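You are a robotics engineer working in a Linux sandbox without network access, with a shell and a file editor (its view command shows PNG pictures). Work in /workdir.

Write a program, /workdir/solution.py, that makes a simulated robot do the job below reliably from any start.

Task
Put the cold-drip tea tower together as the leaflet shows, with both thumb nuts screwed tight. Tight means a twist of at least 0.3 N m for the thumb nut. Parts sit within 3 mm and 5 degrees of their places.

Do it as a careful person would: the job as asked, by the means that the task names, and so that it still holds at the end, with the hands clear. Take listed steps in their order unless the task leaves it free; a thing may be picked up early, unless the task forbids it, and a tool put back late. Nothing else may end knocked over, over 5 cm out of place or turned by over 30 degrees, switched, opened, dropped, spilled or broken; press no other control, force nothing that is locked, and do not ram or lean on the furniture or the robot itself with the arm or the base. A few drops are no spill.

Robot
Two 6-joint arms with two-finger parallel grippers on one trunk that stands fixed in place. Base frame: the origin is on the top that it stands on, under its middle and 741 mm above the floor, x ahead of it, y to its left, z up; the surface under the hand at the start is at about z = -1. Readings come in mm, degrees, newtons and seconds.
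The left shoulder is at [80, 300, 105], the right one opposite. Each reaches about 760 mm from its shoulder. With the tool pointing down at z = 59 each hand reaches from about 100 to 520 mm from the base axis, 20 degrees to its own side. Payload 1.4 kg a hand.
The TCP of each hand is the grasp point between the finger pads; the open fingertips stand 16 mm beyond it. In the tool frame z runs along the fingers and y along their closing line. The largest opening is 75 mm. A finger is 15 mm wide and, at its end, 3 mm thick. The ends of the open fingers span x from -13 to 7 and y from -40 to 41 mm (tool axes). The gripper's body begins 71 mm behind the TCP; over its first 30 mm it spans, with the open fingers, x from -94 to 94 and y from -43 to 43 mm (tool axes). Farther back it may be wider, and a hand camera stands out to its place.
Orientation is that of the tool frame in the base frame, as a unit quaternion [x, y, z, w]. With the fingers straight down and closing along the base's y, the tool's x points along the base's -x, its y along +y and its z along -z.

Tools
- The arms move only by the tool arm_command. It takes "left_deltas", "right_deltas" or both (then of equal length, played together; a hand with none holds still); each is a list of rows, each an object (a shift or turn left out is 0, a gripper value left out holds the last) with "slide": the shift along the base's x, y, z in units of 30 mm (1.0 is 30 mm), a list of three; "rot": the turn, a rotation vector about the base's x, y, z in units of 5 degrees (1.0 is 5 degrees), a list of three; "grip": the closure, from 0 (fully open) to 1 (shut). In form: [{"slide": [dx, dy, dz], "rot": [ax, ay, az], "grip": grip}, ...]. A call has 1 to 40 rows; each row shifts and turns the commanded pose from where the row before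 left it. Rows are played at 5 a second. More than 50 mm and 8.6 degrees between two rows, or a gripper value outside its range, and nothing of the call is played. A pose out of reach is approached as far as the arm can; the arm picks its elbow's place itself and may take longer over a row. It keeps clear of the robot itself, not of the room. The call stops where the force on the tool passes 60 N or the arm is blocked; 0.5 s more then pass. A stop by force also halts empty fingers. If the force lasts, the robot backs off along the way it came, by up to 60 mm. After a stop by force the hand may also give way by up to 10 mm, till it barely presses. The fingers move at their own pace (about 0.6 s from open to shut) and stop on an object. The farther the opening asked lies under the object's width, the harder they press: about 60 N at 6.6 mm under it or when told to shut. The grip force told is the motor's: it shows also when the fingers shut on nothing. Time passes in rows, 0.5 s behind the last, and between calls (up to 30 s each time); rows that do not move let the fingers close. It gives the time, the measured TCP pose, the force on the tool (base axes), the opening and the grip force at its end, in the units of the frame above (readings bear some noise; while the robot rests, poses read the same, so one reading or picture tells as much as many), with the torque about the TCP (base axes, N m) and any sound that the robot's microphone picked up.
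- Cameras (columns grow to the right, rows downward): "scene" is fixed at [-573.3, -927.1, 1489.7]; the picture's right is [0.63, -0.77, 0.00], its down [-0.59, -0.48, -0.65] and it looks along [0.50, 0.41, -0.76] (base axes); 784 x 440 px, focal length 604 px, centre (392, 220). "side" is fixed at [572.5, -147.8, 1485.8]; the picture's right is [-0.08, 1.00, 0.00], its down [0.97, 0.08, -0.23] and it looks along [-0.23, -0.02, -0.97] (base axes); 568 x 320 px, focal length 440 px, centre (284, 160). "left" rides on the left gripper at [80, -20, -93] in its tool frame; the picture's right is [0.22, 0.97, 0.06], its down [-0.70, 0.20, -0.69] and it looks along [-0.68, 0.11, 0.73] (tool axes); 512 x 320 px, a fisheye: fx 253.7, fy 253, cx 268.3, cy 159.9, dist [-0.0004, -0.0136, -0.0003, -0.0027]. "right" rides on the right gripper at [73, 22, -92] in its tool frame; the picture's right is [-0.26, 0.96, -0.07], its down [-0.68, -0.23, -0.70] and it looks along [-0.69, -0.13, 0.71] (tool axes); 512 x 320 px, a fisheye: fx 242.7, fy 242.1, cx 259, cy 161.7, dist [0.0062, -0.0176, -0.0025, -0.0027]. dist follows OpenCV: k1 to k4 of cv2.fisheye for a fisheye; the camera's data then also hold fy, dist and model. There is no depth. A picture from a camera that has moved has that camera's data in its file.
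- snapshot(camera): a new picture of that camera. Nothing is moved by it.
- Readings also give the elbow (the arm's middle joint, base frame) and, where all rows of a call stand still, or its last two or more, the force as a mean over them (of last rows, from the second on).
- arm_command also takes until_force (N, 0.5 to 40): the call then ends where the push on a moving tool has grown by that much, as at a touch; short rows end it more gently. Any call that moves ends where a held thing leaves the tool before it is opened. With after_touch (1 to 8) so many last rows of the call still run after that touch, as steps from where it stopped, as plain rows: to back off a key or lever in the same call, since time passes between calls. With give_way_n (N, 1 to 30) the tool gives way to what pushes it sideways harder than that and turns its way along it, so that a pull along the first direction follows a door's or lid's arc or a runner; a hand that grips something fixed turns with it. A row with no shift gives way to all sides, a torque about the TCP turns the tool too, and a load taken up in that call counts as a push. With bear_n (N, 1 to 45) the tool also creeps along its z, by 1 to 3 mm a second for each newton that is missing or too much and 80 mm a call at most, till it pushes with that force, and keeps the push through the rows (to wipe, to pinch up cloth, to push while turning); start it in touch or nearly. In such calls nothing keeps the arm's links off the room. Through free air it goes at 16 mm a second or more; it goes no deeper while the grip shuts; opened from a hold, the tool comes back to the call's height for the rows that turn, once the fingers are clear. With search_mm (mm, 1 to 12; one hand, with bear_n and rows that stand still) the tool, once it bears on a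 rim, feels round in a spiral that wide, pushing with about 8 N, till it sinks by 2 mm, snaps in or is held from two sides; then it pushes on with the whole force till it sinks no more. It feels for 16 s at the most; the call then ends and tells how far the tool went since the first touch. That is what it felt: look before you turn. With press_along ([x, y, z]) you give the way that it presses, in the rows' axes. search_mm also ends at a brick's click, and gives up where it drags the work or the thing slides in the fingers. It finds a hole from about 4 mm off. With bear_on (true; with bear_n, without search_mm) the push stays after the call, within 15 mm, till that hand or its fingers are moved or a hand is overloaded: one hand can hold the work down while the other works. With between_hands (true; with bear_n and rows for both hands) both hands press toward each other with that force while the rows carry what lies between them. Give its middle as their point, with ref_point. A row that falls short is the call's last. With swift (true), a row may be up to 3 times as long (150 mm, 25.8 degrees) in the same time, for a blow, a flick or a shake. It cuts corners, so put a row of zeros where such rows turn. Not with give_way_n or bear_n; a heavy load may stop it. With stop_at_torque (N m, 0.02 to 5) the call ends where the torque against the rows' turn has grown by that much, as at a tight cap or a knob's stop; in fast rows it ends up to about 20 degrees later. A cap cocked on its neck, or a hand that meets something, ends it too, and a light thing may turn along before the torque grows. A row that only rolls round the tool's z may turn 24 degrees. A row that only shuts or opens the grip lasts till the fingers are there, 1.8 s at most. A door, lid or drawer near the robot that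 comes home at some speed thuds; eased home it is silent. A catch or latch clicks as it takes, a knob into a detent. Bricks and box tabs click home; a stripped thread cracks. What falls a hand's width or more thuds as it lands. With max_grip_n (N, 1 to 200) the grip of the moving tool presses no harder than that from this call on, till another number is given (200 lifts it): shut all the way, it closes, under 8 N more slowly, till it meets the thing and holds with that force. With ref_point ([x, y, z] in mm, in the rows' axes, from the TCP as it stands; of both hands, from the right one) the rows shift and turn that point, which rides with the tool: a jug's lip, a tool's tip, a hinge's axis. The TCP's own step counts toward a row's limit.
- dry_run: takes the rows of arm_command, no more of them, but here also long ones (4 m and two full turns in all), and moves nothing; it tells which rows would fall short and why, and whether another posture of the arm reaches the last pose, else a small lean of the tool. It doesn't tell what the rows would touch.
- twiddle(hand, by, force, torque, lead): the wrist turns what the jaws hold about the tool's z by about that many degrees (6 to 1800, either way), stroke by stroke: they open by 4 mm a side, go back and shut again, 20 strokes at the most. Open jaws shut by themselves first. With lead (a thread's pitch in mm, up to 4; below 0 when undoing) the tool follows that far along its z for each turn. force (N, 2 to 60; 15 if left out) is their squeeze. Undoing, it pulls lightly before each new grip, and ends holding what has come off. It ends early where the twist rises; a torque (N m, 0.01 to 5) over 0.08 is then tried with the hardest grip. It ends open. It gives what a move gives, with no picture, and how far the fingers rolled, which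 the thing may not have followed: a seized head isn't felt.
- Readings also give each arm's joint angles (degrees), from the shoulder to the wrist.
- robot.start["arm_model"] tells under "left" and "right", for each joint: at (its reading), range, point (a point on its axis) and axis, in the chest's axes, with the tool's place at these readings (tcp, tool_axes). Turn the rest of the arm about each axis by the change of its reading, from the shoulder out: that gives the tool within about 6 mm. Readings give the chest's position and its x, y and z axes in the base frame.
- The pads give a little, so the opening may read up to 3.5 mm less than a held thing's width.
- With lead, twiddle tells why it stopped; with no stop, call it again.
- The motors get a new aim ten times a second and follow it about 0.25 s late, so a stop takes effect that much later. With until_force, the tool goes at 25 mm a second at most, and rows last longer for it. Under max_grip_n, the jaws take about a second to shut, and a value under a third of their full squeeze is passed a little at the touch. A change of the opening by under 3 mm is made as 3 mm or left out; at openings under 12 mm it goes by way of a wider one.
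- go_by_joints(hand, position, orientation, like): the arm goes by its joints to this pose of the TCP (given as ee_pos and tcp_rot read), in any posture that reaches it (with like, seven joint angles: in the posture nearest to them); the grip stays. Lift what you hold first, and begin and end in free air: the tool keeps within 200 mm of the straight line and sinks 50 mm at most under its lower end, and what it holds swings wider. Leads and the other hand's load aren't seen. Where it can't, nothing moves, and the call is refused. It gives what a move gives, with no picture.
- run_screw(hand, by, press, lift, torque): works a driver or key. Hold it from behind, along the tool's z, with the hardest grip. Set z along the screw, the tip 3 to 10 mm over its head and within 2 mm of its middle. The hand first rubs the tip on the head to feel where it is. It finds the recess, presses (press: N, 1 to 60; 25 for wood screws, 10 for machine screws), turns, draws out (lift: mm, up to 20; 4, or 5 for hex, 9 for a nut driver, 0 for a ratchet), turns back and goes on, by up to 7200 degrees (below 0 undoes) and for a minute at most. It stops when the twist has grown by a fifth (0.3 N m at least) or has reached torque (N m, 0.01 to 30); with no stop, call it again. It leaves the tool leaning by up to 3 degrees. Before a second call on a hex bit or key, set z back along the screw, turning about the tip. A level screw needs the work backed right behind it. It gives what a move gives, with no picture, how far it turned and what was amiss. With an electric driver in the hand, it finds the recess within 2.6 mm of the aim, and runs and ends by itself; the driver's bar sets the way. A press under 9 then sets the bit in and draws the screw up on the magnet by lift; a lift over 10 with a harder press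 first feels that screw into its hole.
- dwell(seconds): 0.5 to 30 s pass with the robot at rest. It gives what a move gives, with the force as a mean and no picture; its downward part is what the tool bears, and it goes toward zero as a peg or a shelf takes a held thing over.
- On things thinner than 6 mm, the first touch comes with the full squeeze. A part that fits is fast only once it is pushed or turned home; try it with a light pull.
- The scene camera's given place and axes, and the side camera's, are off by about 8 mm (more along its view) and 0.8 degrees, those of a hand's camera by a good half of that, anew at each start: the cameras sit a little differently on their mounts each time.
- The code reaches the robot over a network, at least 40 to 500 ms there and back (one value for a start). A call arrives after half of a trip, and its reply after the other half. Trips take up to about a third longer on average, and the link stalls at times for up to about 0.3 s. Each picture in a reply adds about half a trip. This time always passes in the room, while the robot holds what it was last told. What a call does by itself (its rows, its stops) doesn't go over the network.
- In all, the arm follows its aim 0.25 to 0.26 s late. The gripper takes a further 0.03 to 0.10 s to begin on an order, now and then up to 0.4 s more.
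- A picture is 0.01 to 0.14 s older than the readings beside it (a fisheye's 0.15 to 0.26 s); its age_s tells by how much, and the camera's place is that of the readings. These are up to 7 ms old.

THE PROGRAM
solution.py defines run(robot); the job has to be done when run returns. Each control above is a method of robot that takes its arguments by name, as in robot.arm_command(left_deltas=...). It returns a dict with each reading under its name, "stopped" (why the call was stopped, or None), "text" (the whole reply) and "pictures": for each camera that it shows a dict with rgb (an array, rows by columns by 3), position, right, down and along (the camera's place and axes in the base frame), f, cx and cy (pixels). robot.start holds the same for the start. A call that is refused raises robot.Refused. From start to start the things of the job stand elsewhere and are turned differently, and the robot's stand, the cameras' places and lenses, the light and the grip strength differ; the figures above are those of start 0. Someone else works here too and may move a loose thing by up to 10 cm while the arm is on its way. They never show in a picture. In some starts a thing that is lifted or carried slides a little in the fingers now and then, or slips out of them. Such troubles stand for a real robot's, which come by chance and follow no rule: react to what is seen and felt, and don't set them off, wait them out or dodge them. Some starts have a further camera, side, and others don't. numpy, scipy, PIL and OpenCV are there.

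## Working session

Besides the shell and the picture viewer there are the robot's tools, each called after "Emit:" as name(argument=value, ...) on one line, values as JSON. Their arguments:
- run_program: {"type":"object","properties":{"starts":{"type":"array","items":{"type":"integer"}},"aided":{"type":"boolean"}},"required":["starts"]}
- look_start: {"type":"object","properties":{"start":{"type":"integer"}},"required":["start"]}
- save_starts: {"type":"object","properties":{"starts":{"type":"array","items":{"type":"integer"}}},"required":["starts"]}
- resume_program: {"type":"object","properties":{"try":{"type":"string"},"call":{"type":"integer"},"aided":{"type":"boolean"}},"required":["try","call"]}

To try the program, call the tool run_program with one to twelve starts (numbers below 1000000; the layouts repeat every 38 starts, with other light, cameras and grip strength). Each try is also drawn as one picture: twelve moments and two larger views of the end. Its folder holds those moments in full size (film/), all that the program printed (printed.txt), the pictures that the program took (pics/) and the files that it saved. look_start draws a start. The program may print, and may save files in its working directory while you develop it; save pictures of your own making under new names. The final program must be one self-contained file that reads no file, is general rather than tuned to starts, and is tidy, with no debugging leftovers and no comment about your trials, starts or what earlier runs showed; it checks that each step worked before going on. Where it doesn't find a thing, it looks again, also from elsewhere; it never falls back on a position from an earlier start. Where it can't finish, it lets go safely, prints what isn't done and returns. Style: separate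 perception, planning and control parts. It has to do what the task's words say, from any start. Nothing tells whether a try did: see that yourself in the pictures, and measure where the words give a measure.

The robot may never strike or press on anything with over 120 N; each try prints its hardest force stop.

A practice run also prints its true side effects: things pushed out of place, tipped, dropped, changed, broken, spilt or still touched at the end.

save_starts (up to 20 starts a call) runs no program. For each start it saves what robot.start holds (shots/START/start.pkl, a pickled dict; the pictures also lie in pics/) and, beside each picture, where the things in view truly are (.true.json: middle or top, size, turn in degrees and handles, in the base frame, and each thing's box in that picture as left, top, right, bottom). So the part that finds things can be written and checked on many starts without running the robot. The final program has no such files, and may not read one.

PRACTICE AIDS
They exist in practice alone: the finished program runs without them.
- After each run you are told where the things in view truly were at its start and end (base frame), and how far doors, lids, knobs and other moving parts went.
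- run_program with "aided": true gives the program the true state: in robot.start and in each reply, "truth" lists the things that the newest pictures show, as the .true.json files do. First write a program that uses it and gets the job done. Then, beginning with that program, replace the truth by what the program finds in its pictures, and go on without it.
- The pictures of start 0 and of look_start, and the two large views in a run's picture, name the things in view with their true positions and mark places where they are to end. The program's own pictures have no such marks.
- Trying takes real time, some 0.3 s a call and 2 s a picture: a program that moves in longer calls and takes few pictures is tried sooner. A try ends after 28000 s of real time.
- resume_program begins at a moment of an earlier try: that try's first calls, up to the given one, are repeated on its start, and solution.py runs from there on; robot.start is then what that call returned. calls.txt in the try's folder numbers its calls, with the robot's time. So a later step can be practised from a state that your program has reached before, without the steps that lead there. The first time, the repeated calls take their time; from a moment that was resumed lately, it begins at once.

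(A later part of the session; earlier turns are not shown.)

```bash
cd /workdir && sed -n '211,258p' runs/027_start17/notes.txt | sed 's/  */ /g' | cut -c1-170; echo; sed -n '213,252p' runs/027_start18/notes.txt | sed 's/  */ /g' | cut -c1-170;  echo; sed -n '181,202p' runs/027_start21/notes.txt | sed 's/  */ /g' | cut -c1-170
```

```text
STEP first thumb nut t1297 cpu280
 look 508 r t1305 gap48.4 [ 0.3 -1.5 2.4] | nut 102%/206 [ 148.5 -236.9 -0.3] lean 0.1 err[-0.0 -0.2 0.5]
 look 511 r t1310 gap48.4 [-2.9 -3.3 0.9] | nut 78%/236 [ 148.9 -236.3 -0.3] lean 0.1 err[-0.7 0.1 0.5]
 look 513 r t1313 gap48.4 [-2.3 -3.9 0.8] | nut 80%/224 [ 148.4 -236.7 -0.3] lean 0.1 err[-0.3 -0.4 0.5]
DROPPED [([580.0, 106.0, 4.0], 0), ([461.0, 88.0, 6.0], 132)]
PRINT first thumb nut: the nut is not where it was
 look 520 r t1328 gap0.0 [-4.3 -0.4 -1.3] | base 84% err[ 0.9 -0.4 0.2]
 look 522 r t1333 gap0.0 [ 4.9 -0.7 0.7] | base 93% err[ 0.8 -0.4 0.3]
 look 525 l t1345 gap32.5 [-5.3 2.2 -3.1] | base 96% err[ 0.9 -0.4 0.3]
pick left tilt 8 cost 4.4 to table
 look 528 l t1369 gap48.6 [ 3.6 -1.3 1.3] | nut 106%/161 [ 197.1 -270.2 5.5] lean 43.6 err[0.9 0.4 0.9] tilt132 | base 100% err[ 0.9 -0.4 0.3]
 look 531 l t1374 gap48.6 [-0.6 -0.3 2.0] | nut 119%/161 [ 196.9 -270.3 4.3] lean 43.1 err[ 1.1 0.1 -0.4] tilt132 | base 101% err[ 1.0 -0.4 0.3]
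 look 533 l t1377 gap48.6 [1.8 0.2 1.0] | nut 113%/165 [ 196.1 -270.8 3.9] lean 43.1 err[ 1.6 -0.7 -0.8] tilt132 | base 100% err[ 1.0 -0.4 0.3]
 look 540 l t1387 gap28.1 [-9.5 5.4 -3.1] | nut 96%/101 [ 195.6 -270.0 64.0] lean 44.2 err[ 1.9 -1.2 -0.6] tilt132 | base 99% err[ 1.0 -0.4 0.3]
 look 542 l t1397 gap25.7 [-0.3 -0.9 2.5] | nut 125%/91 [ 152.7 -146.2 35.3] lean 0.4 err[-0.2 -0.5 0.6] tilt173 | base 103% err[ 1.0 -0.4 0.3]
 look 544 l t1401 gap25.5 [-0.2 -0.4 0.9] | nut 118%/88 [ 154.2 -145.6 3.4] lean 0.3 err[-0.1 -1.2 0.0] tilt173 | base 87% err[ 1.1 -0.3 0.3]
 look 546 l t1403 gap25.5 [-3.2 0.5 3.0] | nut 138%/85 [ 152.2 -145.5 0.6] lean 0.4 err[ 0.1 -1.1 0.1] tilt173 | base 84% err[ 1.1 -0.3 0.3]
 look 549 l t1409 gap42.6 [ 0.6 -0.3 -2.1] | nut 138%/147 [ 153.8 -146.1 -0.0] lean 0.1 err[ 0.4 -0.6 0.5] tilt180 | base 102% err[ 1.0 -0.4 0.3]
pick right tilt 40 cost 1.9 
 look 553 r t1423 gap48.6 [-1.3 -1.1 1.2] | nut 114%/201 [ 156.6 -146.4 -0.0] lean 0.1 err[0.4 2.4 0.5] tilt180 | base 102% err[ 1.0 -0.4 0.3]
 look 556 r t1428 gap48.6 [ 0.1 -1.0 1.4] | nut 67%/235 [ 158.6 -146.6 0.0] lean 0.1 err[0.2 4.4 0.6] tilt180 | base 115% err[ 1.0 -0.4 0.3]
 look 558 r t1431 gap48.6 [ 0.1 -0.6 2.6] | nut 60%/222 [ 160.0 -146.6 0.1] lean 0.1 err[0.1 5.9 0.7] tilt180
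 look 563 r t1439 gap25.5 [-0.1 -0.2 -2.9] | nut 85%/133 [ 154.2 -146.9 82.1] lean 2.0 err[-0.6 2.3 1.3] tilt180
 look 565 r t1445 gap25.5 [ 1.3 -2.0 2.6] | nut 95%/131 [-74.8 1.2 270.4] lean 0.2 err[2.3 0.6 1.6] tilt179 | base 65% err[ 1.0 -0.4 0.3]
 look 571 r t1452 gap25.5 [-0.4 -0.3 -1.8] | nut 97%/134 [-75.1 -0.8 242.7] lean 0.1 err[2.2 0.6 1.3] tilt179 | base 81% err[ 0.9 -0.4 0.3]
 look 573 r t1454 gap25.5 [ 0.7 -0.9 0.9] | nut 99%/134 [-74.7 -0.2 243.0] lean 0.3 err[2.5 0.9 1.6] tilt179 | base 64% err[ 0.9 -0.4 0.3]
 look 575 r t1458 gap25.5 [-1.5 -2.2 8.4] | nut 91%/134 [-73.6 -4.6 239.6] lean 2.5 err[3.4 1.8 1.1] tilt176 | base 62% err[ 2.1 -0.1 0.2]
 look 581 r t1464 gap25.5 [ 1.2 -1.2 3.5] | nut 94%/134 [-74.7 -1.0 241.3] lean 0.4 err[2.7 1.2 1.8] tilt179 | base 72% err[ 1.3 -0.3 0.2]
 look 585 r t1468 gap25.5 [-0.7 -1.5 -3.8] | nut 97%/134 [-74.6 -0.3 241.3] lean 0.4 err[1.7 1.3 1.8] tilt179 | base 57% err[ 1.0 -0.3 0.2]
 look 587 r t1471 gap25.5 [-2.6 0.3 5.4] | nut 95%/134 [-73.2 -4.5 239.6] lean 2.1 err[3.6 1.0 1.0] tilt176 | base 60% err[ 2.3 -0.3 0.2]
 look 593 r t1478 gap25.5 [ 1.0 -1.0 1.4] | nut 93%/134 [-75.4 -1.6 243.5] lean 0.1 err[2.5 0.4 1.0] tilt179 | base 67% err[ 1.4 -0.4 0.2]
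 look 595 r t1481 gap25.5 [ 0.1 -0.6 5.8] | nut 94%/134 [-73.5 -9.4 239.3] lean 2.7 err[3.2 1.6 1.7] tilt176 | base 57% err[ 2.1 -0.1 0.1]
 look 601 r t1488 gap25.5 [ 0.5 -2.0 1.4] | nut 98%/134 [-74.5 2.3 241.2] lean 0.2 err[2.3 1.0 1.7] tilt179 | base 67% err[ 1.2 -0.2 0.1]
 look 604 r t1491 gap25.5 [0.1 2.7 2.6] | nut 99%/134 [-75.0 0.9 241.3] lean 0.2 err[1.6 0.7 1.7] tilt179 | base 65% err[ 1.0 -0.3 0.1]
 look 606 r t1494 gap25.5 [-0.9 -3.1 8.0] | nut 101%/134 [-73.7 -3.7 239.8] lean 2.4 err[3.5 1.7 1.1] tilt176 | base 58% err[ 2.1 -0.1 0.1]
 look 612 r t1500 gap25.5 [-1.2 -0.2 -3.4] | nut 102%/134 [-73.1 -0.2 241.4] lean 0.1 err[1.6 0.8 1.8] tilt179 | base 72% err[ 1.3 -0.2 0.1]
 look 614 r t1503 gap25.5 [-1.9 -0.6 8.9] | nut 106%/134 [-71.2 -6.8 239.7] lean 2.3 err[3.7 1.2 1.0] tilt177 | base 69% err[ 2.6 -0.4 0.0]
 look 620 r t1509 gap25.5 [ 0.3 -0.3 1.2] | nut 102%/134 [-77.8 -0.3 241.5] lean 0.4 err[1.7 0.9 1.8] tilt179 | base 78% err[ 1.6 -0.3 0.1]
 look 625 r t1514 gap25.5 [ 1.2 -2.0 2.6] | nut 105%/134 [-75.9 -0.3 242.5] lean 0.2 err[2.1 0.7 1.9] tilt179 | base 72% err[ 1.2 -0.4 0.1]
 look 628 r t1517 gap25.5 [-1.4 2.3 -3.0] | nut 97%/134 [-76.8 0.1 241.7] lean 0.5 err[1.8 0.8 1.0] tilt179 | base 77% err[ 1.1 -0.4 0.1]
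 look 630 r t1520 gap25.5 [-2.1 1.2 9.7] | nut 97%/134 [-75.3 -4.8 239.9] lean 2.7 err[3.0 0.7 1.1] tilt176 | base 62% err[ 2.4 -0.4 0.1]
 look 632 r t1523 gap25.5 [-2.0 2.1 -4.3] | nut 95%/134 [-76.2 -2.0 241.0] lean 0.4 err[1.4 0.6 1.4] tilt179 | base 77% err[ 0.8 -0.4 0.1]
 look 634 r t1525 gap25.5 [-1.3 2.3 -4.4] | nut 106%/134 [-76.3 -2.8 246.9] lean 0.4 err[1.0 0.5 1.5] tilt179 | base 60% err[ 0.6 -0.6 0.2]
PRINT first thumb nut: the nut does not go in
 look 636 r t1531 gap25.5 [-2.8 -1.0 0.8] | nut 93%/134 [ -33.6 -246.6 34.8] lean 0.4 err[0.7 1.0 0.9] tilt179
 look 638 r t1535 gap25.5 [ 0.2 -0.6 1.1] | nut 91%/134 [ -33.0 -243.9 3.9] lean 0.3 err[0.9 1.3 1.3] tilt179
 look 640 r t1537 gap25.5 [-3.9 -1.0 1.2] | nut 85%/140 [ -32.4 -246.7 1.4] lean 0.6 err[0.5 1.2 1.8] tilt179
 look 643 r t1542 gap42.4 [-2.2 0.8 -3.0] | nut 80%/251 [ -31.7 -247.2 0.2] lean 0.1 err[1.0 1.9 0.5] tilt180

DROPPED [([315.0, 569.0, 3.0], 0), ([442.0, 209.0, 3.0], 0)]
PRINT first thumb nut: the nut is not where it was
 look 492 l t1279 gap0.0 [2.2 2.5 0.7] | base 109% err[ 1.6 0.5 -0.2]
 look 494 l t1283 gap0.0 [2.7 3.3 0.9] | base 104% err[ 1.6 0.4 -0.2]
 look 496 l t1293 gap0.0 [ 1.3 -0.2 1.8] | base 107% err[ 1.6 0.4 -0.2]
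pick left tilt 1 cost 3.3 
 look 500 l t1327 gap46.4 [-4.3 -4.0 -1.0] | nut 106%/141 [ 159.3 -458.3 1.3] lean 33.1 err[ 3.7 0.9 -1.0]
 look 503 l t1331 gap46.4 [ 1.1 -0.3 1.3] | nut 79%/163 [ 159.8 -456.8 1.8] lean 33.2 err[ 2.4 -0.1 -0.6]
 look 505 l t1335 gap46.4 [ 0.2 -0.7 2.0] | nut 89%/155 [ 159.1 -455.6 1.9] lean 33.1 err[ 2.5 -1.4 -0.5]
 look 510 l t1343 gap23.3 [-0.9 0.2 -1.6] | nut 128%/75 [ 159.2 -456.6 92.3] lean 33.0 err[ 2.0 -0.4 -0.9] tilt3
 look 512 l t1349 gap23.3 [4.7 0.9 2.2] | nut 97%/79 [-72.7 -1.9 261.5] lean 0.4 err[ 1.2 -1.4 -0.1] tilt34 | base 107% err[ 1.6 0.3 -0.2]
 look 517 l t1356 gap23.3 [2.5 0.5 0.5] | nut 87%/79 [-75.1 1.0 243.0] lean 0.3 err[ 1.6 -0.7 -0.5] tilt35 | base 107% err[ 1.6 0.3 -0.3]
 look 519 l t1358 gap23.3 [-3.8 0.2 -3.8] | nut 100%/79 [-75.1 1.2 243.3] lean 0.4 err[ 1.7 -0.9 -0.2] tilt35 | base 108% err[ 1.6 0.3 -0.3]
 look 521 l t1360 gap23.3 [ 1.1 -0.6 -0.6] | nut 99%/79 [-74.8 0.2 243.2] lean 0.2 err[ 0.9 -1.0 0.7] tilt35 | base 108% err[ 1.6 0.3 -0.3]
 look 523 l t1364 gap23.3 [ 1.1 -0.8 4.7] | nut 90%/79 [-79.4 4.1 240.1] lean 2.5 err[ 1.9 -0.8 -0.2] tilt37 | base 108% err[ 2.1 0.3 -0.3]
 look 529 l t1370 gap23.3 [ 3.4 -0.3 1.3] | nut 93%/76 [-75.2 -0.3 241.9] lean 0.3 err[ 1.7 -0.9 0.4] tilt34 | base 109% err[ 1.9 0.2 -0.3]
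 look 531 l t1374 gap23.3 [3.3 0.0 6.3] | nut 107%/76 [-78.2 6.0 239.9] lean 2.4 err[ 1.9 -0.6 0.6] tilt37 | base 108% err[ 1.9 0.4 -0.3]
 look 537 l t1380 gap23.3 [ 1.0 0.9 -0.3] | nut 89%/76 [-76.7 -1.4 242.3] lean 0.1 err[ 1.4 -0.7 0.8] tilt34 | base 108% err[ 1.8 0.2 -0.2]
 look 542 l t1386 gap23.3 [-3.8 0.2 -2.5] | nut 100%/76 [-76.6 -0.1 242.3] lean 0.3 err[ 1.6 -0.7 0.9] tilt35 | base 107% err[ 1.8 0.2 -0.2]
 look 547 l t1391 gap23.3 [2.7 0.8 1.8] | nut 97%/76 [-77.0 -0.2 244.0] lean 0.2 err[ 2.0 -0.8 0.5] tilt35 | base 108% err[ 1.8 0.2 -0.2]
 look 549 l t1393 gap23.3 [-3.1 0.4 -2.0] | nut 85%/76 [-76.3 -0.9 242.9] lean 0.4 err[ 1.8 -1.1 1.4] tilt34 | base 108% err[ 1.8 0.2 -0.2]
 look 551 l t1397 gap23.3 [ 1.8 -0.3 6.7] | nut 103%/76 [-80.9 3.9 240.2] lean 2.5 err[ 2.0 -1.5 0.9] tilt37 | base 104% err[ 1.9 0.3 -0.2]
 look 557 l t1404 gap23.3 [2.7 0.6 1.6] | nut 91%/76 [-73.4 -0.4 241.7] lean 0.1 err[ 1.3 -0.9 1.3] tilt34 | base 109% err[ 1.8 0.3 -0.2]
 look 560 l t1407 gap23.3 [-0.6 1.3 -0.5] | nut 101%/76 [-73.7 1.9 242.3] lean 0.2 err[ 1.5 -0.9 0.8] tilt34 | base 108% err[ 1.9 0.2 -0.2]
 look 562 l t1409 gap23.3 [ 0.8 -1.5 -0.3] | nut 92%/76 [-73.6 1.8 243.2] lean 0.1 err[ 1.4 -0.7 0.7] tilt34 | base 107% err[ 1.9 0.3 -0.2]
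 look 564 l t1411 gap23.3 [-3.3 -0.6 -3.4] | nut 100%/79 [-73.5 1.9 242.6] lean 0.1 err[ 2.2 -0.8 1.1] tilt34 | base 108% err[ 1.9 0.2 -0.2]
 look 569 l t1416 gap23.3 [3.7 1.3 1.7] | nut 103%/78 [-73.7 0.5 243.2] lean 0.3 err[ 1.0 -0.8 0.8] tilt35 | base 108% err[ 1.8 0.2 -0.2]
 look 571 l t1420 gap23.3 [3.1 0.4 7.3] | nut 104%/78 [-77.8 6.5 240.6] lean 2.9 err[ 1.4 -0.8 1.3] tilt37 | base 107% err[ 1.9 0.4 -0.2]
 look 576 l t1426 gap23.3 [4.0 0.6 1.9] | nut 102%/79 [-74.0 -1.6 241.5] lean 0.1 err[ 1.3 -1.2 1.1] tilt34 | base 108% err[ 1.8 0.3 -0.2]
 look 578 l t1429 gap23.3 [ 1.8 4.3 10.4] | nut 98%/79 [-73.8 -1.6 240.9] lean 2.3 err[ 1.3 -1.8 0.6] tilt37 | base 108% err[ 1.6 0.3 -0.2]
 look 584 l t1436 gap23.3 [1.8 0.5 0.7] | nut 94%/79 [-75.9 1.3 242.0] lean 0.2 err[ 1.2 -1.3 1.6] tilt34 | base 107% err[ 1.6 0.8 -0.2]
 look 586 l t1439 gap23.3 [3.0 0.0 7.1] | nut 106%/78 [-79.3 6.2 240.5] lean 2.6 err[ 1.4 -1.3 1.2] tilt37 | base 107% err[ 2.0 0.3 -0.2]
 look 588 l t1442 gap23.3 [-5.1 0.0 -3.6] | nut 93%/78 [-76.9 5.3 243.9] lean 1.8 err[ 2.1 -0.8 1.4] tilt36 | base 107% err[ 1.9 0.1 -0.2]
PRINT first thumb nut: the nut does not go in
 look 590 l t1448 gap23.3 [-3.3 -2.2 -0.1] | nut 123%/78 [ -3.7 -186.9 35.7] lean 0.2 err[ 3.4 -0.9 1.4] tilt34 | base 107% err[ 1.9 0.2 -0.2]
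 look 592 l t1452 gap23.3 [-0.8 0.5 1.2] | nut 128%/79 [ -3.3 -185.8 5.5] lean 0.3 err[ 3.5 -0.6 1.2] tilt34 | base 109% err[ 1.8 0.2 -0.2]
 look 594 l t1454 gap23.3 [-1.1 -0.1 5.1] | nut 130%/78 [ -6.7 -183.4 4.7] lean 1.7 err[ 2.6 -0.8 1.3] tilt36 | base 105% err[ 1.8 0.3 -0.2]
 look 596 l t1457 gap23.3 [-0.6 0.4 -1.9] | nut 126%/78 [ -1.3 -185.0 4.6] lean 0.8 err[ 3.5 -1.2 1.3] tilt33 | base 107% err[ 1.8 0.3 -0.2]
 look 598 l t1459 gap23.3 [0.1 0.4 5.9] | nut 125%/78 [ -7.4 -183.0 4.6] lean 1.7 err[ 3.0 -0.5 1.3] tilt36 | base 106% err[ 1.8 0.3 -0.2]
 look 600 l t1462 gap23.3 [-2.6 -0.7 -1.2] | nut 129%/78 [ -2.4 -184.8 5.0] lean 0.5 err[ 3.2 -0.7 1.6] tilt34 | base 108% err[ 1.8 0.3 -0.2]

DROPPED [([560.0, 198.0, 9.0], 90), ([209.0, -10.0, 247.0], 0)]
PRINT second thumb nut: the nut is not where it was
 look 431 l t1017 gap0.0 [0.1 0.2 0.6] 
 look 433 l t1023 gap0.0 [-6.7 2.8 -2.8] | base 105% err[-0.2 0.5 -0.2]
 look 435 l t1028 gap0.0 [-6.7 5.7 -2.0] | base 60% err[-0.2 0.6 -0.3]
pick left tilt 11 cost 2.4 
 look 438 l t1057 gap48.8 [-6.5 1.5 -2.1] | nut 126%/129 [ 294.9 -116.3 13.0] lean 93.2 err[ 1.7 2.4 -0.9] tilt90
 look 441 l t1061 gap48.8 [ 6.0 -0.8 1.1] | nut 116%/166 [ 295.1 -116.7 12.5] lean 93.0 err[ 2.1 2.2 -1.4] tilt90
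 look 443 l t1064 gap48.8 [4.0 0.2 0.9] | nut 125%/194 [ 295.8 -117.0 12.3] lean 92.1 err[ 2.8 2.7 -1.5] tilt90
 look 450 l t1071 gap26.2 [-11.7 3.2 -4.1] | nut 122%/118 [ 296.5 -117.0 72.2] lean 91.2 err[ 3.2 2.3 -1.6] tilt90
 look 452 l t1079 gap26.2 [3.4 0.9 0.8] | nut 97%/119 [ 74.1 -0.0 269.4] lean 0.5 err[ 1.3 -0.9 3.4] tilt179 | base 59% err[-0.2 0.7 -0.2]
 look 454 l t1083 gap26.2 [ 2.4 -0.3 -1.8] | nut 64%/40 [ 74.1 0.0 242.0] lean 0.2 err[ 1.3 -1.0 4.2] tilt180
 look 456 l t1084 gap26.2 [-2.7 -0.6 -1.1] | nut 75%/40 [ 75.5 -0.3 242.3] lean 0.3 err[ 1.6 -1.0 3.5] tilt180
 look 458 l t1087 gap26.2 [ 0.0 -1.2 4.8] | nut 65%/37 [ 75.8 0.9 242.2] lean 2.6 err[ 0.9 -0.7 4.4] tilt177
 look 460 l t1089 gap26.2 [ 0.1 0.9 -1.7] | nut 60%/37 [ 75.8 -0.0 242.3] lean 0.2 err[ 0.9 -1.6 4.5] tilt179
 look 463 l t1092 gap26.2 [ 0.7 0.3 -2.4] | nut 58%/34 [ 75.5 -0.4 242.4] lean 0.2 err[ 1.1 -1.0 4.6] tilt179
 look 469 l t1096 gap26.2 [ 0.0 -0.4 3.1] | nut 69%/37 [ 75.2 -0.0 242.3] lean 0.2 err[ 1.5 -1.0 4.6] tilt179
 look 471 l t1099 gap26.2 [1.1 1.6 4.8] | nut 57%/34 [ 75.5 0.5 242.4] lean 2.7 err[ 0.8 -1.7 3.6] tilt177
 look 474 l t1102 gap26.2 [-3.7 -0.6 0.6] | nut 57%/34 [ 75.8 -1.4 242.4] lean 0.3 err[ 1.2 -1.5 4.6] tilt179
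 look 476 l t1105 gap26.2 [-1.3 0.7 5.3] | nut 61%/32 [ 76.3 -0.7 242.4] lean 2.6 err[ 1.4 -1.9 3.7] tilt177
 look 479 l t1108 gap26.2 [ 0.5 -0.3 -2.6] | nut 63%/37 [ 74.5 0.7 242.4] lean 0.3 err[ 1.6 -1.3 4.6] tilt179
 look 481 l t1110 gap26.2 [3.6 1.3 1.0] | nut 51%/37 [ 74.2 1.0 242.4] lean 0.1 err[ 1.0 -1.4 4.7] tilt179
```

```bash
cd /workdir && sed -n '175,272p' src/c_kit.py; cat src/g_finding.py
```

```text
    shape = Shape(120, ROD_TOP)
    slab = mirrored(line((104.8, 0), (104.8, 50.8)), arc(9, 0, 90, (95.8, 50.8)),
                    line((95.8, 59.8), (0, 59.8)))
    shape.plate(slab, -0.2, SLAB_TOP - 0.15, MARBLE).mouth(30.2, SLAB_TOP - 0.2)
    shape.blocks += [box_faces((-105, -52, 0), (105, 52, SLAB_TOP)),
                     box_faces((-97, -60, 0), (97, 60, SLAB_TOP))]
    post = [(12, SLAB_TOP), (9, SLAB_TOP), (9, POST_TOP), (0, POST_TOP)]
    rod = [(ROD_RADIUS, POST_TOP), (ROD_RADIUS, ROD_TOP - 1.5), (2.8, ROD_TOP), (0, ROD_TOP)]
    for centre in ((-ROD_X, 0), (ROD_X, 0)):
        shape.lathe(post, BRASS, (1,), centre).lathe(rod, STEEL, (), centre)
        shape.tube(9, 0, POST_TOP, x=centre[0]).tube(ROD_RADIUS, 0, ROD_TOP, x=centre[0])
    return shape.slab(105, 60, 0, SLAB_TOP)


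def shelf_shape():
    top = SHELF_THICKNESS - 0.1
    shape = Shape(93, SHELF_THICKNESS)
    shape.plate(mirrored(line((91.8, 0), (91.8, 6.8)), arc(10, 0, 90, (81.8, 6.8)),
                         line((81.8, 16.8), (34, 16.8)), arc(36.7, 29, 90)), 0, top, WOOD)
    for radius, x in ((4.8, -ROD_X), (16.9, 0), (4.8, ROD_X)):
        shape.mouth(radius, top, 1, (x, 0)).mouth(radius, 0.1, -1, (x, 0))
    shape.blocks += [box_faces((-92, -8, 0), (92, 8, top)), box_faces((-83, -17, 0), (83, 17, top))]
    shape.drums += [(x, y, 10, 0, top) for x in (-81.8, 81.8) for y in (-6.8, 6.8)]
    shape.drums.append((0, 0, 36.7, 0, top))
    for x in (-82, -68, -54, -40, 40, 54, 68, 82):
        shape.tube(17 if abs(x) > 80 else 18, 0, top, x=x)
    return shape.tube(36.7, 0, top, bore=17)


def beaker_shape(radius, height):
    foot = [(0, 0), (14.4, 0), (15.9, 3), (15.8, BEAKER_FOOT), (0, BEAKER_FOOT)]
    shape = Shape(radius, height).lathe(foot, BRASS, (3,))
    shape.ring(radius - 0.3, BEAKER_FOOT + 2.7).ring(radius - 1.1, height + 0.1)
    shape.tube(radius, 0, BEAKER_FOOT + 3).tube(radius, BEAKER_FOOT, height + 1, bore=radius - 2.5)
    return shape.flank((radius, BEAKER_FOOT + 6), (radius, height - 4), GLASS)


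def carafe_shape():
    shape = Shape(28.5, 88).ring(20.2, 88.1).ring(27.9, 1.7, GLASS)
    shape.tube(28.5, 0, 57).tube(24, 57, 64).tube(20.5, 64, 89)
    return shape.flank((28.5, 5), (28.5, 48), GLASS).flank((28, 52), (18.7, 70), GLASS)


def press_shape():
    shape = Shape(20.3, 66).lathe([(0, 0), (19.2, 0), (20.2, 1.2), (20.2, 5.3), (0, 5.3)], STEEL, (3,))
    shape.lathe([(2.5, 5.3), (2.5, 50)], STEEL).tube(20.2, 0, 5.3).tube(2.5, 0, 50).tube(7, 50, 66)
    return shape.lathe([(0, 50), (7, 50), (7, 64.7), (5.5, 66.1), (0, 66.1)], WOOD)


def lid_shape():
    shape = Shape(29, 31).lathe([(0, 0), (23, 0), (25, 7)], WOOD).tube(29, 0, 15).tube(8, 15, 31)
    shape.lathe([(0, 7), (29, 7), (29, 15), (0, 15)], WOOD, (2,))
    return shape.lathe([(10, 15), (8, 15), (8, 30), (7, 31), (0, 31)], BRASS, (1,))


def sleeve_shape():
    top = SLEEVE_LENGTH
    shape = Shape(9, top).lathe([(0, 0), (9, 0), (9, top), (0, top)], BRASS)
    return shape.mouth(4.5, top).mouth(4.5, 0, -1).tube(9, 0, top)


def nut_shape():
    shape = Shape(14, 23).lathe([(0, 0), (8.9, 0), (8.9, 5)], BRASS).tube(14, 0, 23)
    shape.lathe([(0, 5), (13.8, 5), (13.8, 16), (0, 16)], BRASS, (2,))
    return shape.lathe([(11.3, 16), (9, 20.3), (4.7, 22.3), (0, 23)], BRASS)


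def board_shape():
    outline = mirrored(line((59.8, 0), (59.8, 24.7)), line((59.8, 24.7), (0, 24.7)))
    shape = Shape(65, 28).plate(outline, -0.2, 9.7, WOOD)
    shape.blocks.append(box_faces((-60, -25, 0), (60, 25, 10)))
    return shape.slab(60, 25, 0, 10).slab(55, 5, 0, 28)


SHAPES = {"base": base_shape(), "shelf": shelf_shape(), "board": board_shape(),
          "carafe": carafe_shape(), "short beaker": beaker_shape(25, 66),
          "tall beaker": beaker_shape(29, 94), "press": press_shape(), "lid": lid_shape(),
          "sleeve": sleeve_shape(), "nut": nut_shape()}
# The share of each kind's edges that a picture shows clearly; glass and polished metal show fewer.
CLARITY = {"base": 0.85, "shelf": 0.87, "board": 0.82, "carafe": 0.62, "short beaker": 0.65,
           "tall beaker": 0.68, "press": 0.75, "lid": 0.72, "sleeve": 0.75, "nut": 0.72}
# Pairs of profile points (radius, z) on which a part can rest when it has fallen over.
SIDES = {"carafe": [(28.5, 0, 28.5, 50)], "sleeve": [(9, 0, 9, 82)], "press": [(20.2, 5.3, 7, 65)],
         "short beaker": [(25.5, 18, 25, 66), (14.4, 0, 25.5, 18)],
         "tall beaker": [(29.5, 18, 29, 94), (14.4, 0, 29.5, 18)],
         "nut": [(13.5, 5, 13.5, 16), (8.9, 0, 13.8, 5)]}


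def fallen_poses(kind, scale):
    """The ways a part can lie on the table, with its middle over the origin and its top towards x."""
    for r, z, other_r, other_z in SIDES.get(kind, []):
        frame = pose(rotation=turn_about(EY, np.arctan2(other_z - z, other_r - r)))
        middle, contact = apply(frame, scale * np.array([[0, 0, SHAPES[kind].height / 2], [r, 0, z]]))
        yield shifted(frame, (-middle[0], 0, -contact[2]))


def has_fallen(frame):
    return lean_of(frame) > 30 * DEG


# =============================================================================
# Perception: finding parts on the table
# =============================================================================

def grid(low, high, step):
    """Points (x, y, 0) in rows along x."""
    x, y = np.meshgrid(*(np.arange(a, b + step / 2, step) for a, b in zip(low, high)))
    return np.dstack([x, y, 0 * x])


CELL = 4.0
CELLS = grid((-80, -900), (800, 900), CELL)
ARM_PLATES = foot_distance(CELLS) < 0
BOARD_SPOTS = grid((-45, -9), (45, 9), 18).reshape(-1, 3) + 10 * EZ


def at_cells(image, points):
    """The values that a map of the table has under some points."""
    return sample(np.asarray(image, np.float32), (points - CELLS[0, 0])[..., :2] / CELL)


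def view_quality(rays):
    """How well a spot on the table shows at the end of a ray from a camera."""
    distance = norm(rays)
    return np.minimum(300 / distance, 1.3) ** 2 * np.clip(-2 * rays[..., 2] / distance, 0, 1)


def top_view(belief, view):
    """For each cell of the table: how bare it looks, how well it is in view, and whether no part hides it."""
    camera = view.camera(belief)
    if view.table is None:
        pixels = grid((0, 0), view.lens.size, 4)[..., :2]
        rays = view.lens.rays(pixels)
        depth = (camera[2, 3] - belief.level) / np.maximum(-rays @ camera[2, :3], 0.1)
        free = view.unblocked(belief, rays * depth[..., None])
        hand = ~past_the_hand(view.lens, belief.mount(view.hand), view.gaps[view.hand], rays)
        hand = ndimage.binary_erosion(hand & view.lens.shows(pixels), iterations=3)
        view.table = view.picture.bareness(pixels[hand], pixels[free]), np.float32(free)
    (bare, free), open_sight = view.table, np.ones_like(view.table[1])
    for part, (frame, scale) in view.poses(belief, belief.parts).items():
        for corners in (apply(frame, scale * hull) for hull in part.shape.hulls):
            if corners[:, 2].min() > 0:
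                cv2.fillConvexPoly(open_sight, cv2.convexHull(np.int32(view.lens.project(corners) / 4 + 0.5)), 0)
    spots = CELLS + (belief.level + 8) * EZ
    pixels = view.lens.project(apply(inverse(camera), spots))
    shown = (sample(free, pixels / 4) > 0.99) & ~ARM_PLATES
    return sample(bare, pixels), shown * view_quality(spots - camera[:3, 3]), sample(open_sight, pixels / 4) > 0.99


def beside_parts(belief, parts, points):
    """The level distance from points on the table to the nearest of some parts that stand on it."""
    flat, best = points.reshape(-1, 3) * [1, 1, 0], np.full(points.shape[:-1], 999.0)
    for part in parts:
        frame = belief.frame(part)
        local = apply(inverse(frame), flat + (frame[2, 3] + 4) * EZ) / belief.scale
        best = np.minimum(best, belief.scale * part.shape.distance(local).reshape(best.shape))
    return best


class Finder:
    """Looks for parts in a set of views: first as blots on the bare table, then by their edges."""

    WITHIN_REACH = (np.abs(CELLS[..., 1]) < 760) & (np.abs(CELLS[..., 0] - 370) < 370)
    PROPPED = np.array([0, 0, 3, 4 * DEG, 4 * DEG, 0])

    def __init__(self, tracker, views, region=True):
        self.tracker, self.belief, self.views = tracker, tracker.belief, views
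        self.region = region & self.WITHIN_REACH
        looks, self.qualities, open_sight = np.swapaxes([top_view(self.belief, view) for view in views], 0, 1)
        self.cover = (self.qualities * open_sight).sum(0)
        self.bare = (looks * self.qualities * open_sight).sum(0) / (self.cover + 1e-6)
        self.apart = beside_parts(self.belief, [p for p in self.belief.parts if p.carrier == TABLE], CELLS)

    def blot_scores(self, inside, around):
        """How much the table is covered under one mask and bare under another, about each cell."""
        known, means = (self.cover > 0.08) & (self.apart > 3), []
        for mask, otherwise in ((inside, 1.3), (around, 0.5)):
            total, share = (cv2.filter2D(np.float32(image), -1, mask / mask.sum())
                            for image in (known * self.bare, known))
            means.append((total + 0.4 * (1 - share) * otherwise) / (0.4 + 0.6 * share))
        inner, outer = means
        return np.maximum(1 - inner / (outer + 0.01), 0) ** 2 * np.minimum(outer, 1) ** 4 * (self.apart > 8)

    def peaks(self, scores, yaws, most):
        best, which = blur(np.max(scores, 0), 1.2), np.argmax(scores, 0)
        cells = np.argwhere((best == ndimage.maximum_filter(best, 13)) & (best > 0.03) & self.region)
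        return [upright(CELLS[cell], yaws[which[cell]])
                for cell in sorted(map(tuple, cells), key=lambda cell: -best[cell])[:most]]

    def guesses(self, kind):
        """Poses, in the table's frame, at which a kind of part might stand."""
        shape, scale = SHAPES[kind], self.belief.scale
        window = grid((-140, -140), (140, 140), CELL) / scale
        if shape.radius > 50:
            yaws, rim = np.arange(0, 180, 4) * DEG, 14 if kind == "base" else 6
            away = [shape.distance(apply(upright(4 * EZ, -yaw), window)).T for yaw in yaws]
            return self.peaks([self.blot_scores(d <= 0, (d > rim) & (d < rim + 14)) for d in away], yaws, 6)
        away = norm(window)
        frames = self.peaks([self.blot_scores(away < r, (away > 1.7 * r) & (away < 1.7 * r + 14))
                             for r in (12, 17, 22)], [0, 0, 0], 11)
        for board in self.belief.parts:
            if (board.kind, kind) == ("board", "sleeve"):
                frames += list(self.belief.local(board) @ pose(BOARD_SPOTS * scale))
        return frames

    def fallen_guesses(self, kind):
        """Poses at which a kind of part might lie on its side."""
        headings = upright((0, 0, 0), np.arange(0, 180 if kind == "sleeve" else 360, 30) * DEG)
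        return [spot @ heading @ rest for rest in fallen_poses(kind, self.belief.scale)
                for spot in self.guesses(kind) for heading in headings]

    def try_at(self, part, local, doubt=1.0):
        """Fits a part near a pose in the views that show it best, and tells how well it fits."""
        belief = self.belief
        spots = local[:3, 3] + part.shape.radius * grid((-0.6, -0.6), (0.6, 0.6), 0.3)
        quality = np.array([at_cells(each, spots).mean() for each in self.qualities])
        wide, matches = part is belief.base, [Match(0, 25)]
        belief.put(part, TABLE, shifted(local, belief.level * EZ),
                   on_table(12 if wide else 5, 4 * DEG * (part.shape.radius > 50)))
        if has_fallen(local):
            belief.loosen(part, self.PROPPED + doubt * on_table(12, 10 * DEG), apply(local, part.shape.middle))
        for i in np.argsort(-quality)[:min((quality > 0.03).sum(), 8 if wide else 3)]:
            belief.arm_moved(self.views[i].hand, np.inf)
            self.tracker.fit(self.views[i], [part])
            matches.append(self.views[i].match(part))
            if Match.pooled(matches[1:]).share < 0.36 and matches[-1].missed:
                break
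        return Match.pooled(matches).share

    def locate(self, parts, fallen=False):
        """Tries each kind at each guess, and shares out the sites so that the parts fit best."""
        record, sites, gains = self.belief.saved(), [], collections.defaultdict(float)
        for part in {part.kind: part for part in parts}.values():
            for guess in self.guesses(part.kind) + (self.fallen_guesses(part.kind) if fallen else []):
                gain = (self.try_at(part, guess) - 0.62) * (1 if part.kind in ("nut", "lid") else 2)
                local = self.belief.local(part)
                self.belief.restore(record)
                if gain > 0:
                    same = [any(norm((local - other)[:2, 3]) < 16 for other in site.values()) for site in sites]
                    site = (same + [True]).index(True)
                    sites += [{}] * (site == len(sites))
                    if gain > gains[part.kind, site]:
                        gains[part.kind, site], sites[site][part.kind] = gain, local
        table = np.array([[gains[part.kind, site] for site in range(len(sites))] for part in parts])
        for i, site in zip(*linear_sum_assignment(table.reshape(len(parts), len(sites)), maximize=True)):
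            if table[i, site] > 0:
                self.try_at(parts[i], sites[site][parts[i].kind], 0.2)
```

```bash
cd /workdir && cat src/m_paths.py src/o_viewpoints.py; cat dev/f1.py
```

```text
# =============================================================================
# Planning: obstacles and paths
# =============================================================================

def sphere_distance(points, spheres):
    """The distance from each point to the nearest of some spheres."""
    centres = spheres[..., :3]
    square = (norm(points)[..., None] ** 2 - 2 * points @ centres.swapaxes(-1, -2)
              + norm(centres)[..., None, :] ** 2)
    return (np.sqrt(np.abs(square)) - spheres[..., None, :, 3]).min(-1)


class Workspace:
    """What one arm has to keep clear of: table, parts, trunk, other arm, itself and the room's heaps."""

    # The room for fingertips, fingers, palm with camera, arm, hand against own arm, and all against heaps.
    NEEDED = np.array([0.5, 1.5, 3.0, 12.0, 10.0, 1.0])
    WELCOME = np.array([4.0, 6.0, 10.0, 20.0, 15.0, 12.0])
    # The further room for these on the way; then for a carried part, for it against heaps,
    # for both over the table, and for the joints.
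    ON_THE_WAY = np.array([24, 24, 24, 18, 4, 12, 24, 12, 115, 0.0])
    FAR = 70.0

    def __init__(self, belief, heaps, hand, joints):
        self.belief, self.heaps, self.hand = belief, heaps, hand
        self.frames = {part: belief.frame(part, joints) for part in belief.parts if part.carrier != hand}
        self.spheres = self.robot_spheres(joints[other_hand(hand)])

    def robot_spheres(self, other_joints):
        links = self.belief.links(other_hand(self.hand), other_joints)
        return np.r_[TRUNK_BODY, np.r_[arm_body(links), moved(links[-1], ROUGH_HAND_BODY)] + [0, 0, 0, 8]]

    def with_other(self, joints):
        """This workspace with the other arm in another posture."""
        other = copy.copy(self)
        other.spheres = self.robot_spheres(joints)
        return other

    def changed(self, frames):
        """This workspace with some parts elsewhere, or (for None) without them."""
        other = copy.copy(self)
        other.frames = {part: at for part, at in {**self.frames, **frames}.items() if at is not None}
        return other

    def room(self, spheres):
        """The distances from each sphere to the nearest solid and to the nearest heap."""
        points, scale = spheres[..., :3].reshape(-1, 3), self.belief.scale
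        best = np.minimum(foot_distance(points), sphere_distance(points, self.spheres))
        best = np.minimum(best, points[:, 2] - self.belief.level)
        for part, frame in self.frames.items():
            local = (points - frame[:3, 3]) @ frame[:3, :3] / scale
            near = (norm(local[:, :2]) < part.shape.radius + self.FAR) & (local[:, 2] < part.shape.height + self.FAR)
            if near.any():
                best[near] = np.minimum(best[near], scale * part.shape.distance(local[near]))
        heaps = np.min([heap.distance(points) for heap in self.heaps], 0)
        return np.reshape([best, heaps], (2,) + spheres.shape[:-1]) - spheres[..., 3]

    def margins(self, q, gap):
        """For a stack of postures, the room of each piece of the arm beyond what it needs."""
        links, mount = self.belief.links(self.hand, q), self.belief.mount(self.hand)
        spheres = hand_body(gap, mount)
        hand, arm = moved(links[-1], spheres), arm_body(links)
        room, heaps = self.room(np.concatenate([hand, arm[:, 2:]], 1))
        group = np.full(room.shape[1], 3)
        group[:len(spheres)] = np.digitize(-spheres[:, 2], [0, 70])
        rough = hand[:, spheres[:, 3] > 9]
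        rough = np.concatenate([rough, hand[:, [0, len(FINGER_BODY)]]], 1)
        own = (sphere_distance(rough[..., :3], arm[:, :13]) - rough[..., 3]).min(1)
        return np.stack([room[:, group == i].min(1) for i in range(4)] + [own, heaps.min(1)], 1) - self.NEEDED

    def strain(self, tools, gap, where=True):
        """How awkward it is to have the tool at these poses; infinite where it cannot be."""
        q, room = self.belief.joints_for(self.hand, tools)
        reached = np.flatnonzero((room > 0.5 * DEG) & where)
        cost = np.full(room.size, np.inf)
        for some in np.array_split(reached, len(reached) // 300 + 1) if len(reached) else []:
            margins = self.margins(q.reshape(-1, 6)[some], gap)
            tight = np.exp(-margins.clip(0) / self.WELCOME).sum(1) + np.exp(-room.ravel()[some] / (5 * DEG))
            cost[some] = np.where(margins.min(1) > 0, tight, np.inf)
        return cost.reshape(room.shape)

    def clearance(self, q, gap, load):
        """The margins of postures on the way; load holds the spheres of a carried part in the tool frame."""
        model, carried = self.belief.models[self.hand], np.full((len(q), 2), 999.0)
        links = self.belief.links(self.hand, q)
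        spheres = moved(links[-1], ROUGH_HAND_BODY if load is None else load)
        if load is not None:
            own = sphere_distance(spheres[..., :3], arm_body(links)[:, :13]) - spheres[..., 3]
            carried = np.minimum(self.room(spheres), own).min(2).T
        back, spare = model.solve(model.tool(q))
        spare = np.where(np.abs(back - q).max(1) < 1e-3, 300 * spare, -99)
        return np.c_[self.margins(q, gap), carried, spheres[..., 2].min(1), spare]

    def path(self, start, goal, gap, load=None):
        """A clear way between two postures as one posture for each row, slow where it is narrow."""
        clearance = functools.partial(self.clearance, gap=gap, load=load)
        for share, slope, tries in ((1, 0.3, 250), (0.8, 0.15, 400), (0.5, 0.06, 600)):
            corners = PathFinder(clearance, start, goal, share * self.ON_THE_WAY, slope).find(tries)
            if corners is not None:
                line, bends = densified(corners)
                pace = np.clip(6 + 0.9 * clearance(line)[:, [0, 1, 2, 3, 6]].min(1), 6, 45 if load is None else 32)
                return timed(self.belief.models[self.hand], line, np.minimum(pace, 9 / (bends + 0.01)))
        return None


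JOINT_LEVER = np.array([500.0, 500, 400, 260, 200, 130])


def joint_distance(a, b):
    """About how far the hand travels between two postures."""
    return norm((a - b) * JOINT_LEVER)


def densified(corners):
    """Closely spaced postures along a path, and how sharply it bends at each."""
    line = np.concatenate([corners[:1]] + [np.linspace(a, b, 2 + int(joint_distance(a, b) / 8))[1:]
                                           for a, b in zip(corners, corners[1:])])
    ways = unit(np.diff(line, axis=0) * JOINT_LEVER)
    return line, np.r_[1.3, norm(np.diff(ways, axis=0)), 1.3]


def timed(model, line, pace, speed_up=9.0):
    """Postures a row apart along a line, within a pace (mm a row) at each point and eased between them."""
    tools = model.tool(line)
    steps = np.array([step_between(*pair) for pair in zip(tools, tools[1:])])
    lengths = np.max([norm(steps[:, :3]), 340 * norm(steps[:, 3:]), joint_distance(line[1:], line[:-1]) / 1.5], 0)
    along = np.r_[0, np.cumsum(lengths)]
    pace = np.sqrt((pace ** 2 + 2 * speed_up * np.abs(along - along[:, None])).min(1))
    rows = np.r_[0, np.cumsum(lengths * 2 / (pace[1:] + pace[:-1]))]
    ticks = np.linspace(0, rows[-1], 2 + int(rows[-1]))[1:]
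    return np.array([np.interp(ticks, rows, joint) for joint in line.T]).T


class PathFinder:
    """Finds a joint path by growing trees from both ends, then shortens it."""

    def __init__(self, clearance, start, goal, margins, slope):
        self.clearance, self.margins, self.slope = clearance, margins, slope
        self.ends, self.rng = np.array([start, goal]), np.random.default_rng(0)
        self.end_room = clearance(self.ends) - 1

    def free(self, a, b):
        """The clear stretch from a towards b; less room is asked near the path's ends."""
        line = np.linspace(a, b, 2 + int(joint_distance(a, b) / 12))
        away = np.maximum(joint_distance(line[:, None], self.ends) - 15, 0)
        needed = np.minimum(self.margins, (self.end_room + self.slope * away[..., None]).min(1))
        blocked = np.flatnonzero((self.clearance(line) < needed).any(1))
        return (True, b) if not len(blocked) else (False, line[max(blocked[0] - 2, 0)])

    def grow(self, tree, target):
        nodes = np.array([node for node, _ in tree])
        nearest = int(np.argmin(joint_distance(nodes, target)))
        reached, end = self.free(nodes[nearest], target)
        if not reached and joint_distance(end, nodes[nearest]) < 10:
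            return None
        tree.append((end, nearest))
        return reached

    def find(self, tries):
        if self.free(*self.ends)[0]:
            return list(self.ends)
        trees = [[(end, -1)] for end in self.ends]
        for attempt in range(tries):
            near, far = trees[attempt % 2], trees[1 - attempt % 2]
            centre = near[self.rng.integers(len(near))][0]
            spread = self.rng.choice([40, 100, 220]) / JOINT_LEVER
            target = np.clip(self.rng.normal(centre, spread), Kinematics.LOW, Kinematics.HIGH)
            if self.grow(near, target) is not None and self.grow(far, near[-1][0]):
                return self.shorten(self.branch(trees[0])[::-1] + self.branch(trees[1])[1:])
        return None

    @staticmethod
    def branch(tree):
        path, index = [], len(tree) - 1
        while index >= 0:
            node, index = tree[index]
            path.append(node)
        return path

    def shorten(self, path):
        for _ in range(40):
            if len(path) < 3:
                break
            i, j = np.sort(self.rng.choice(len(path) - 1, 2, replace=False))
            s, t = np.clip(self.rng.uniform(-0.3, 1.3, 2), 0, 1)
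            a, b = path[i] + s * (path[i + 1] - path[i]), path[j] + t * (path[j + 1] - path[j])
            if self.free(a, b)[0]:
                path = path[:i + 1] + [a] * int(s > 0) + [b] * int(t < 1) + path[j + 1:]
        return path


# =============================================================================
# Planning: where to look from
# =============================================================================

def parked(hand):
    return np.array([50 if hand == "left" else -50, -22, 70, 55, 0, 0]) * DEG


def rising(belief, hand, q):
    """Tool poses that take a hand straight up and, near the top, tip it forward about its camera."""
    tool = belief.tool(hand, q)
    eye, axis = (tool @ belief.mount(hand))[:3, 3], turn_about(EZ, q[0]) @ -EY
    return np.array([shifted(swung(tool, eye, axis * np.interp(z, [240, 360], [0, 55 * DEG])), (z - eye[2]) * EZ)
                     for z in np.linspace(eye[2], 360, 16)[1:]])


def spot_qualities(belief, view, spots):
    camera = view.camera(belief)
    return view.unblocked(belief, apply(inverse(camera), spots)) * view_quality(spots - camera[:3, 3])


class Viewpoints:
    """A choice of clear postures from which a hand's camera looks down on the table."""

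    def __init__(self, space, here, rng):
        self.belief, self.here, hand = space.belief, here, space.hand
        q = rng.uniform(np.array([-120, -50, 20, -82, -72, -110]) * DEG,
                        np.array([120, 70, 150, 82, 72, 110]) * DEG, (25000, 6))
        tools = self.belief.tool(hand, q)
        cameras = tools @ self.belief.mount(hand)
        usable = cameras[:, 2, :3] @ unit([0, -0.3, 1]) < -0.6
        usable &= (np.abs(cameras[:, :3, 3] - (280, 0, 370)) < (270, 600, 190)).all(1)
        usable = np.flatnonzero(np.isfinite(space.strain(tools, here.gaps[hand], usable)))
        usable = usable[(space.margins(q[usable], here.gaps[hand]) > space.ON_THE_WAY[:6] + 6).all(1)]
        self.postures, self.cameras = q[usable], cameras[usable]

    def best(self, spots, views, start):
        """The posture that best shows the spots which the views so far show least, and its gain."""
        belief, here, eyes = self.belief, self.here, self.cameras[:, :3, 3]
        need, fresh = np.ones(len(spots)), np.exp(-joint_distance(self.postures, start) / 4000)
        for view in views:
            need *= np.exp(-spot_qualities(belief, view, spots))
            fresh *= np.minimum(norm(eyes - view.camera(belief)[:3, 3]) / 100, 1)
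        shown = past_the_hand(here.lens, belief.mount(here.hand), here.gaps[here.hand],
                              apply(inverse(self.cameras), spots))
        hopes = fresh * ((shown * (1 - np.exp(-view_quality(spots - eyes[:, None])))) @ need)
        gains = {}
        for i in np.argsort(-hopes)[:40]:
            view = View(here.hand, here.lens, {**here.joints, here.hand: self.postures[i]}, here.gaps)
            gains[i] = fresh[i] * (1 - np.exp(-spot_qualities(belief, view, spots))) @ need
        choice = max(gains, key=gains.get)
        return self.postures[choice], gains[choice]
from lib import *
def test(run,kind,n0,n1,show=True):
    L=getlog(run); N=[i for i in range(n0,n1+1) if 'rec' in L[i][2]]
    b,_=recview(L,N[-1]); cks=[pickle.load(open(f,'rb')) for f in glob.glob(f'/workdir/runs/{run}/ck_*.pkl')]; b.covariance=max([c for c in cks if c['n']<=n1],key=lambda c:c['n'])['cov']
    P=[p for p in b.kit if p.kind==kind]; part=([p for p in P if not p.located]+P)[0]; part.carrier=None
    V=[logview(L,n) for n in N]; T=[t for n in N for t in L[n][2]['truth'] if KIND.get(t['name'])==kind]; t=max(T[::-1],key=lambda t:t.get('tilt',0)); print(N,t['centre'],t['tilt'])
    t0=time.time(); F=Finder(Tracker(b),V,norm((CELLS-t['centre'])[...,:2])<200); print('guesses',[g[:2,3] for g in F.guesses('nut')])
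    R=[]; ta=F.try_at
    def tr(part,l,*a): r=ta(part,l,*a); R.append((r,apply(b.frame(part),part.shape.middle*b.scale),b.frame(part)[:3,2])); return r
    F.try_at=tr; F.locate([part],True); print('time %.0f n %d'%(time.time()-t0,len(R)))
    for r in sorted(R,key=lambda r:-r[0])[:6]: print('  %.2f'%r[0],r[1],r[2])
    if show:
        ims=[]
        c=((np.array(t['centre'])-CELLS[0,0])[:2]/CELL).astype(int); m=np.uint8(255*F.bare.clip(0,1))[max(c[1]-50,0):c[1]+50,max(c[0]-80,0):c[0]+80]
        ims=[cv2.cvtColor(cv2.resize(m,(768,480)),cv2.COLOR_GRAY2BGR)]+[cv2.resize(overlay(V[i],b),(768,480),interpolation=cv2.INTER_AREA) for i in np.argsort([-at_cells(q,np.array([t['centre']],float))[0] for q in F.qualities])[:3]]
        ims+=[0*ims[0]]*(4-len(ims)); cv2.imwrite('/workdir/tmp/a.png',np.vstack([np.hstack(ims[:2]),np.hstack(ims[2:])]))
if __name__=='__main__': test(sys.argv[1],sys.argv[2],int(sys.argv[3]),int(sys.argv[4]))
```

```bash
cd /workdir && grep -n "DROPPED\|PRINT\|STEP" runs/027_start14/notes.txt | cut -c1-200; grep -n "DROPPED\|PRINT\|STEP\|pick" runs/027_start20/notes.txt | cut -c1-200; cat runs/027_start14/printed.txt | head
```

```text
19:STEP carafe t126 cpu40
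23:DROPPED [([304.0, -111.0, 37.0], 0)]
24:PRINT carafe: the carafe is not where it was
40:STEP lower shelf t277 cpu69
44:DROPPED [([203.0, 479.0, 0.0], 0), ([406.0, 493.0, 0.0], 0)]
45:PRINT lower shelf: the shelf is not where it was
61:PRINT Giving up: the shelf is nowhere to be seen
62:PRINT Not done: lower shelf, short beaker, leaf press, first sleeve, second sleeve, upper shelf, first thumb nut, second thumb nut, tall beaker, lid
20:STEP carafe t136 cpu39
22:PRINT carafe: the carafe is not where it was
29:DROPPED [([436.0, -183.0, 40.0], 0)]
30:PRINT carafe: the carafe is not where it was
34:pick right tilt 55 cost 1.3 
49:STEP lower shelf t308 cpu74
50:pick left tilt 35 cost 2.5 
64:STEP short beaker t378 cpu80
69:DROPPED [([380.0, 243.0, 44.0], 34)]
70:PRINT short beaker: the short beaker is not where it was
87:PRINT short beaker: the short beaker cannot be brought within reach
104:PRINT Giving up: the short beaker is nowhere to be seen
105:PRINT Not done: short beaker, leaf press, first sleeve, second sleeve, upper shelf, first thumb nut, second thumb nut, tall beaker, lid
carafe: the carafe is not where it was
lower shelf: the shelf is not where it was
Giving up: the shelf is nowhere to be seen
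Not done: lower shelf, short beaker, leaf press, first sleeve, second sleeve, upper shelf, first thumb nut, second thumb nut, tall beaker, lid
```

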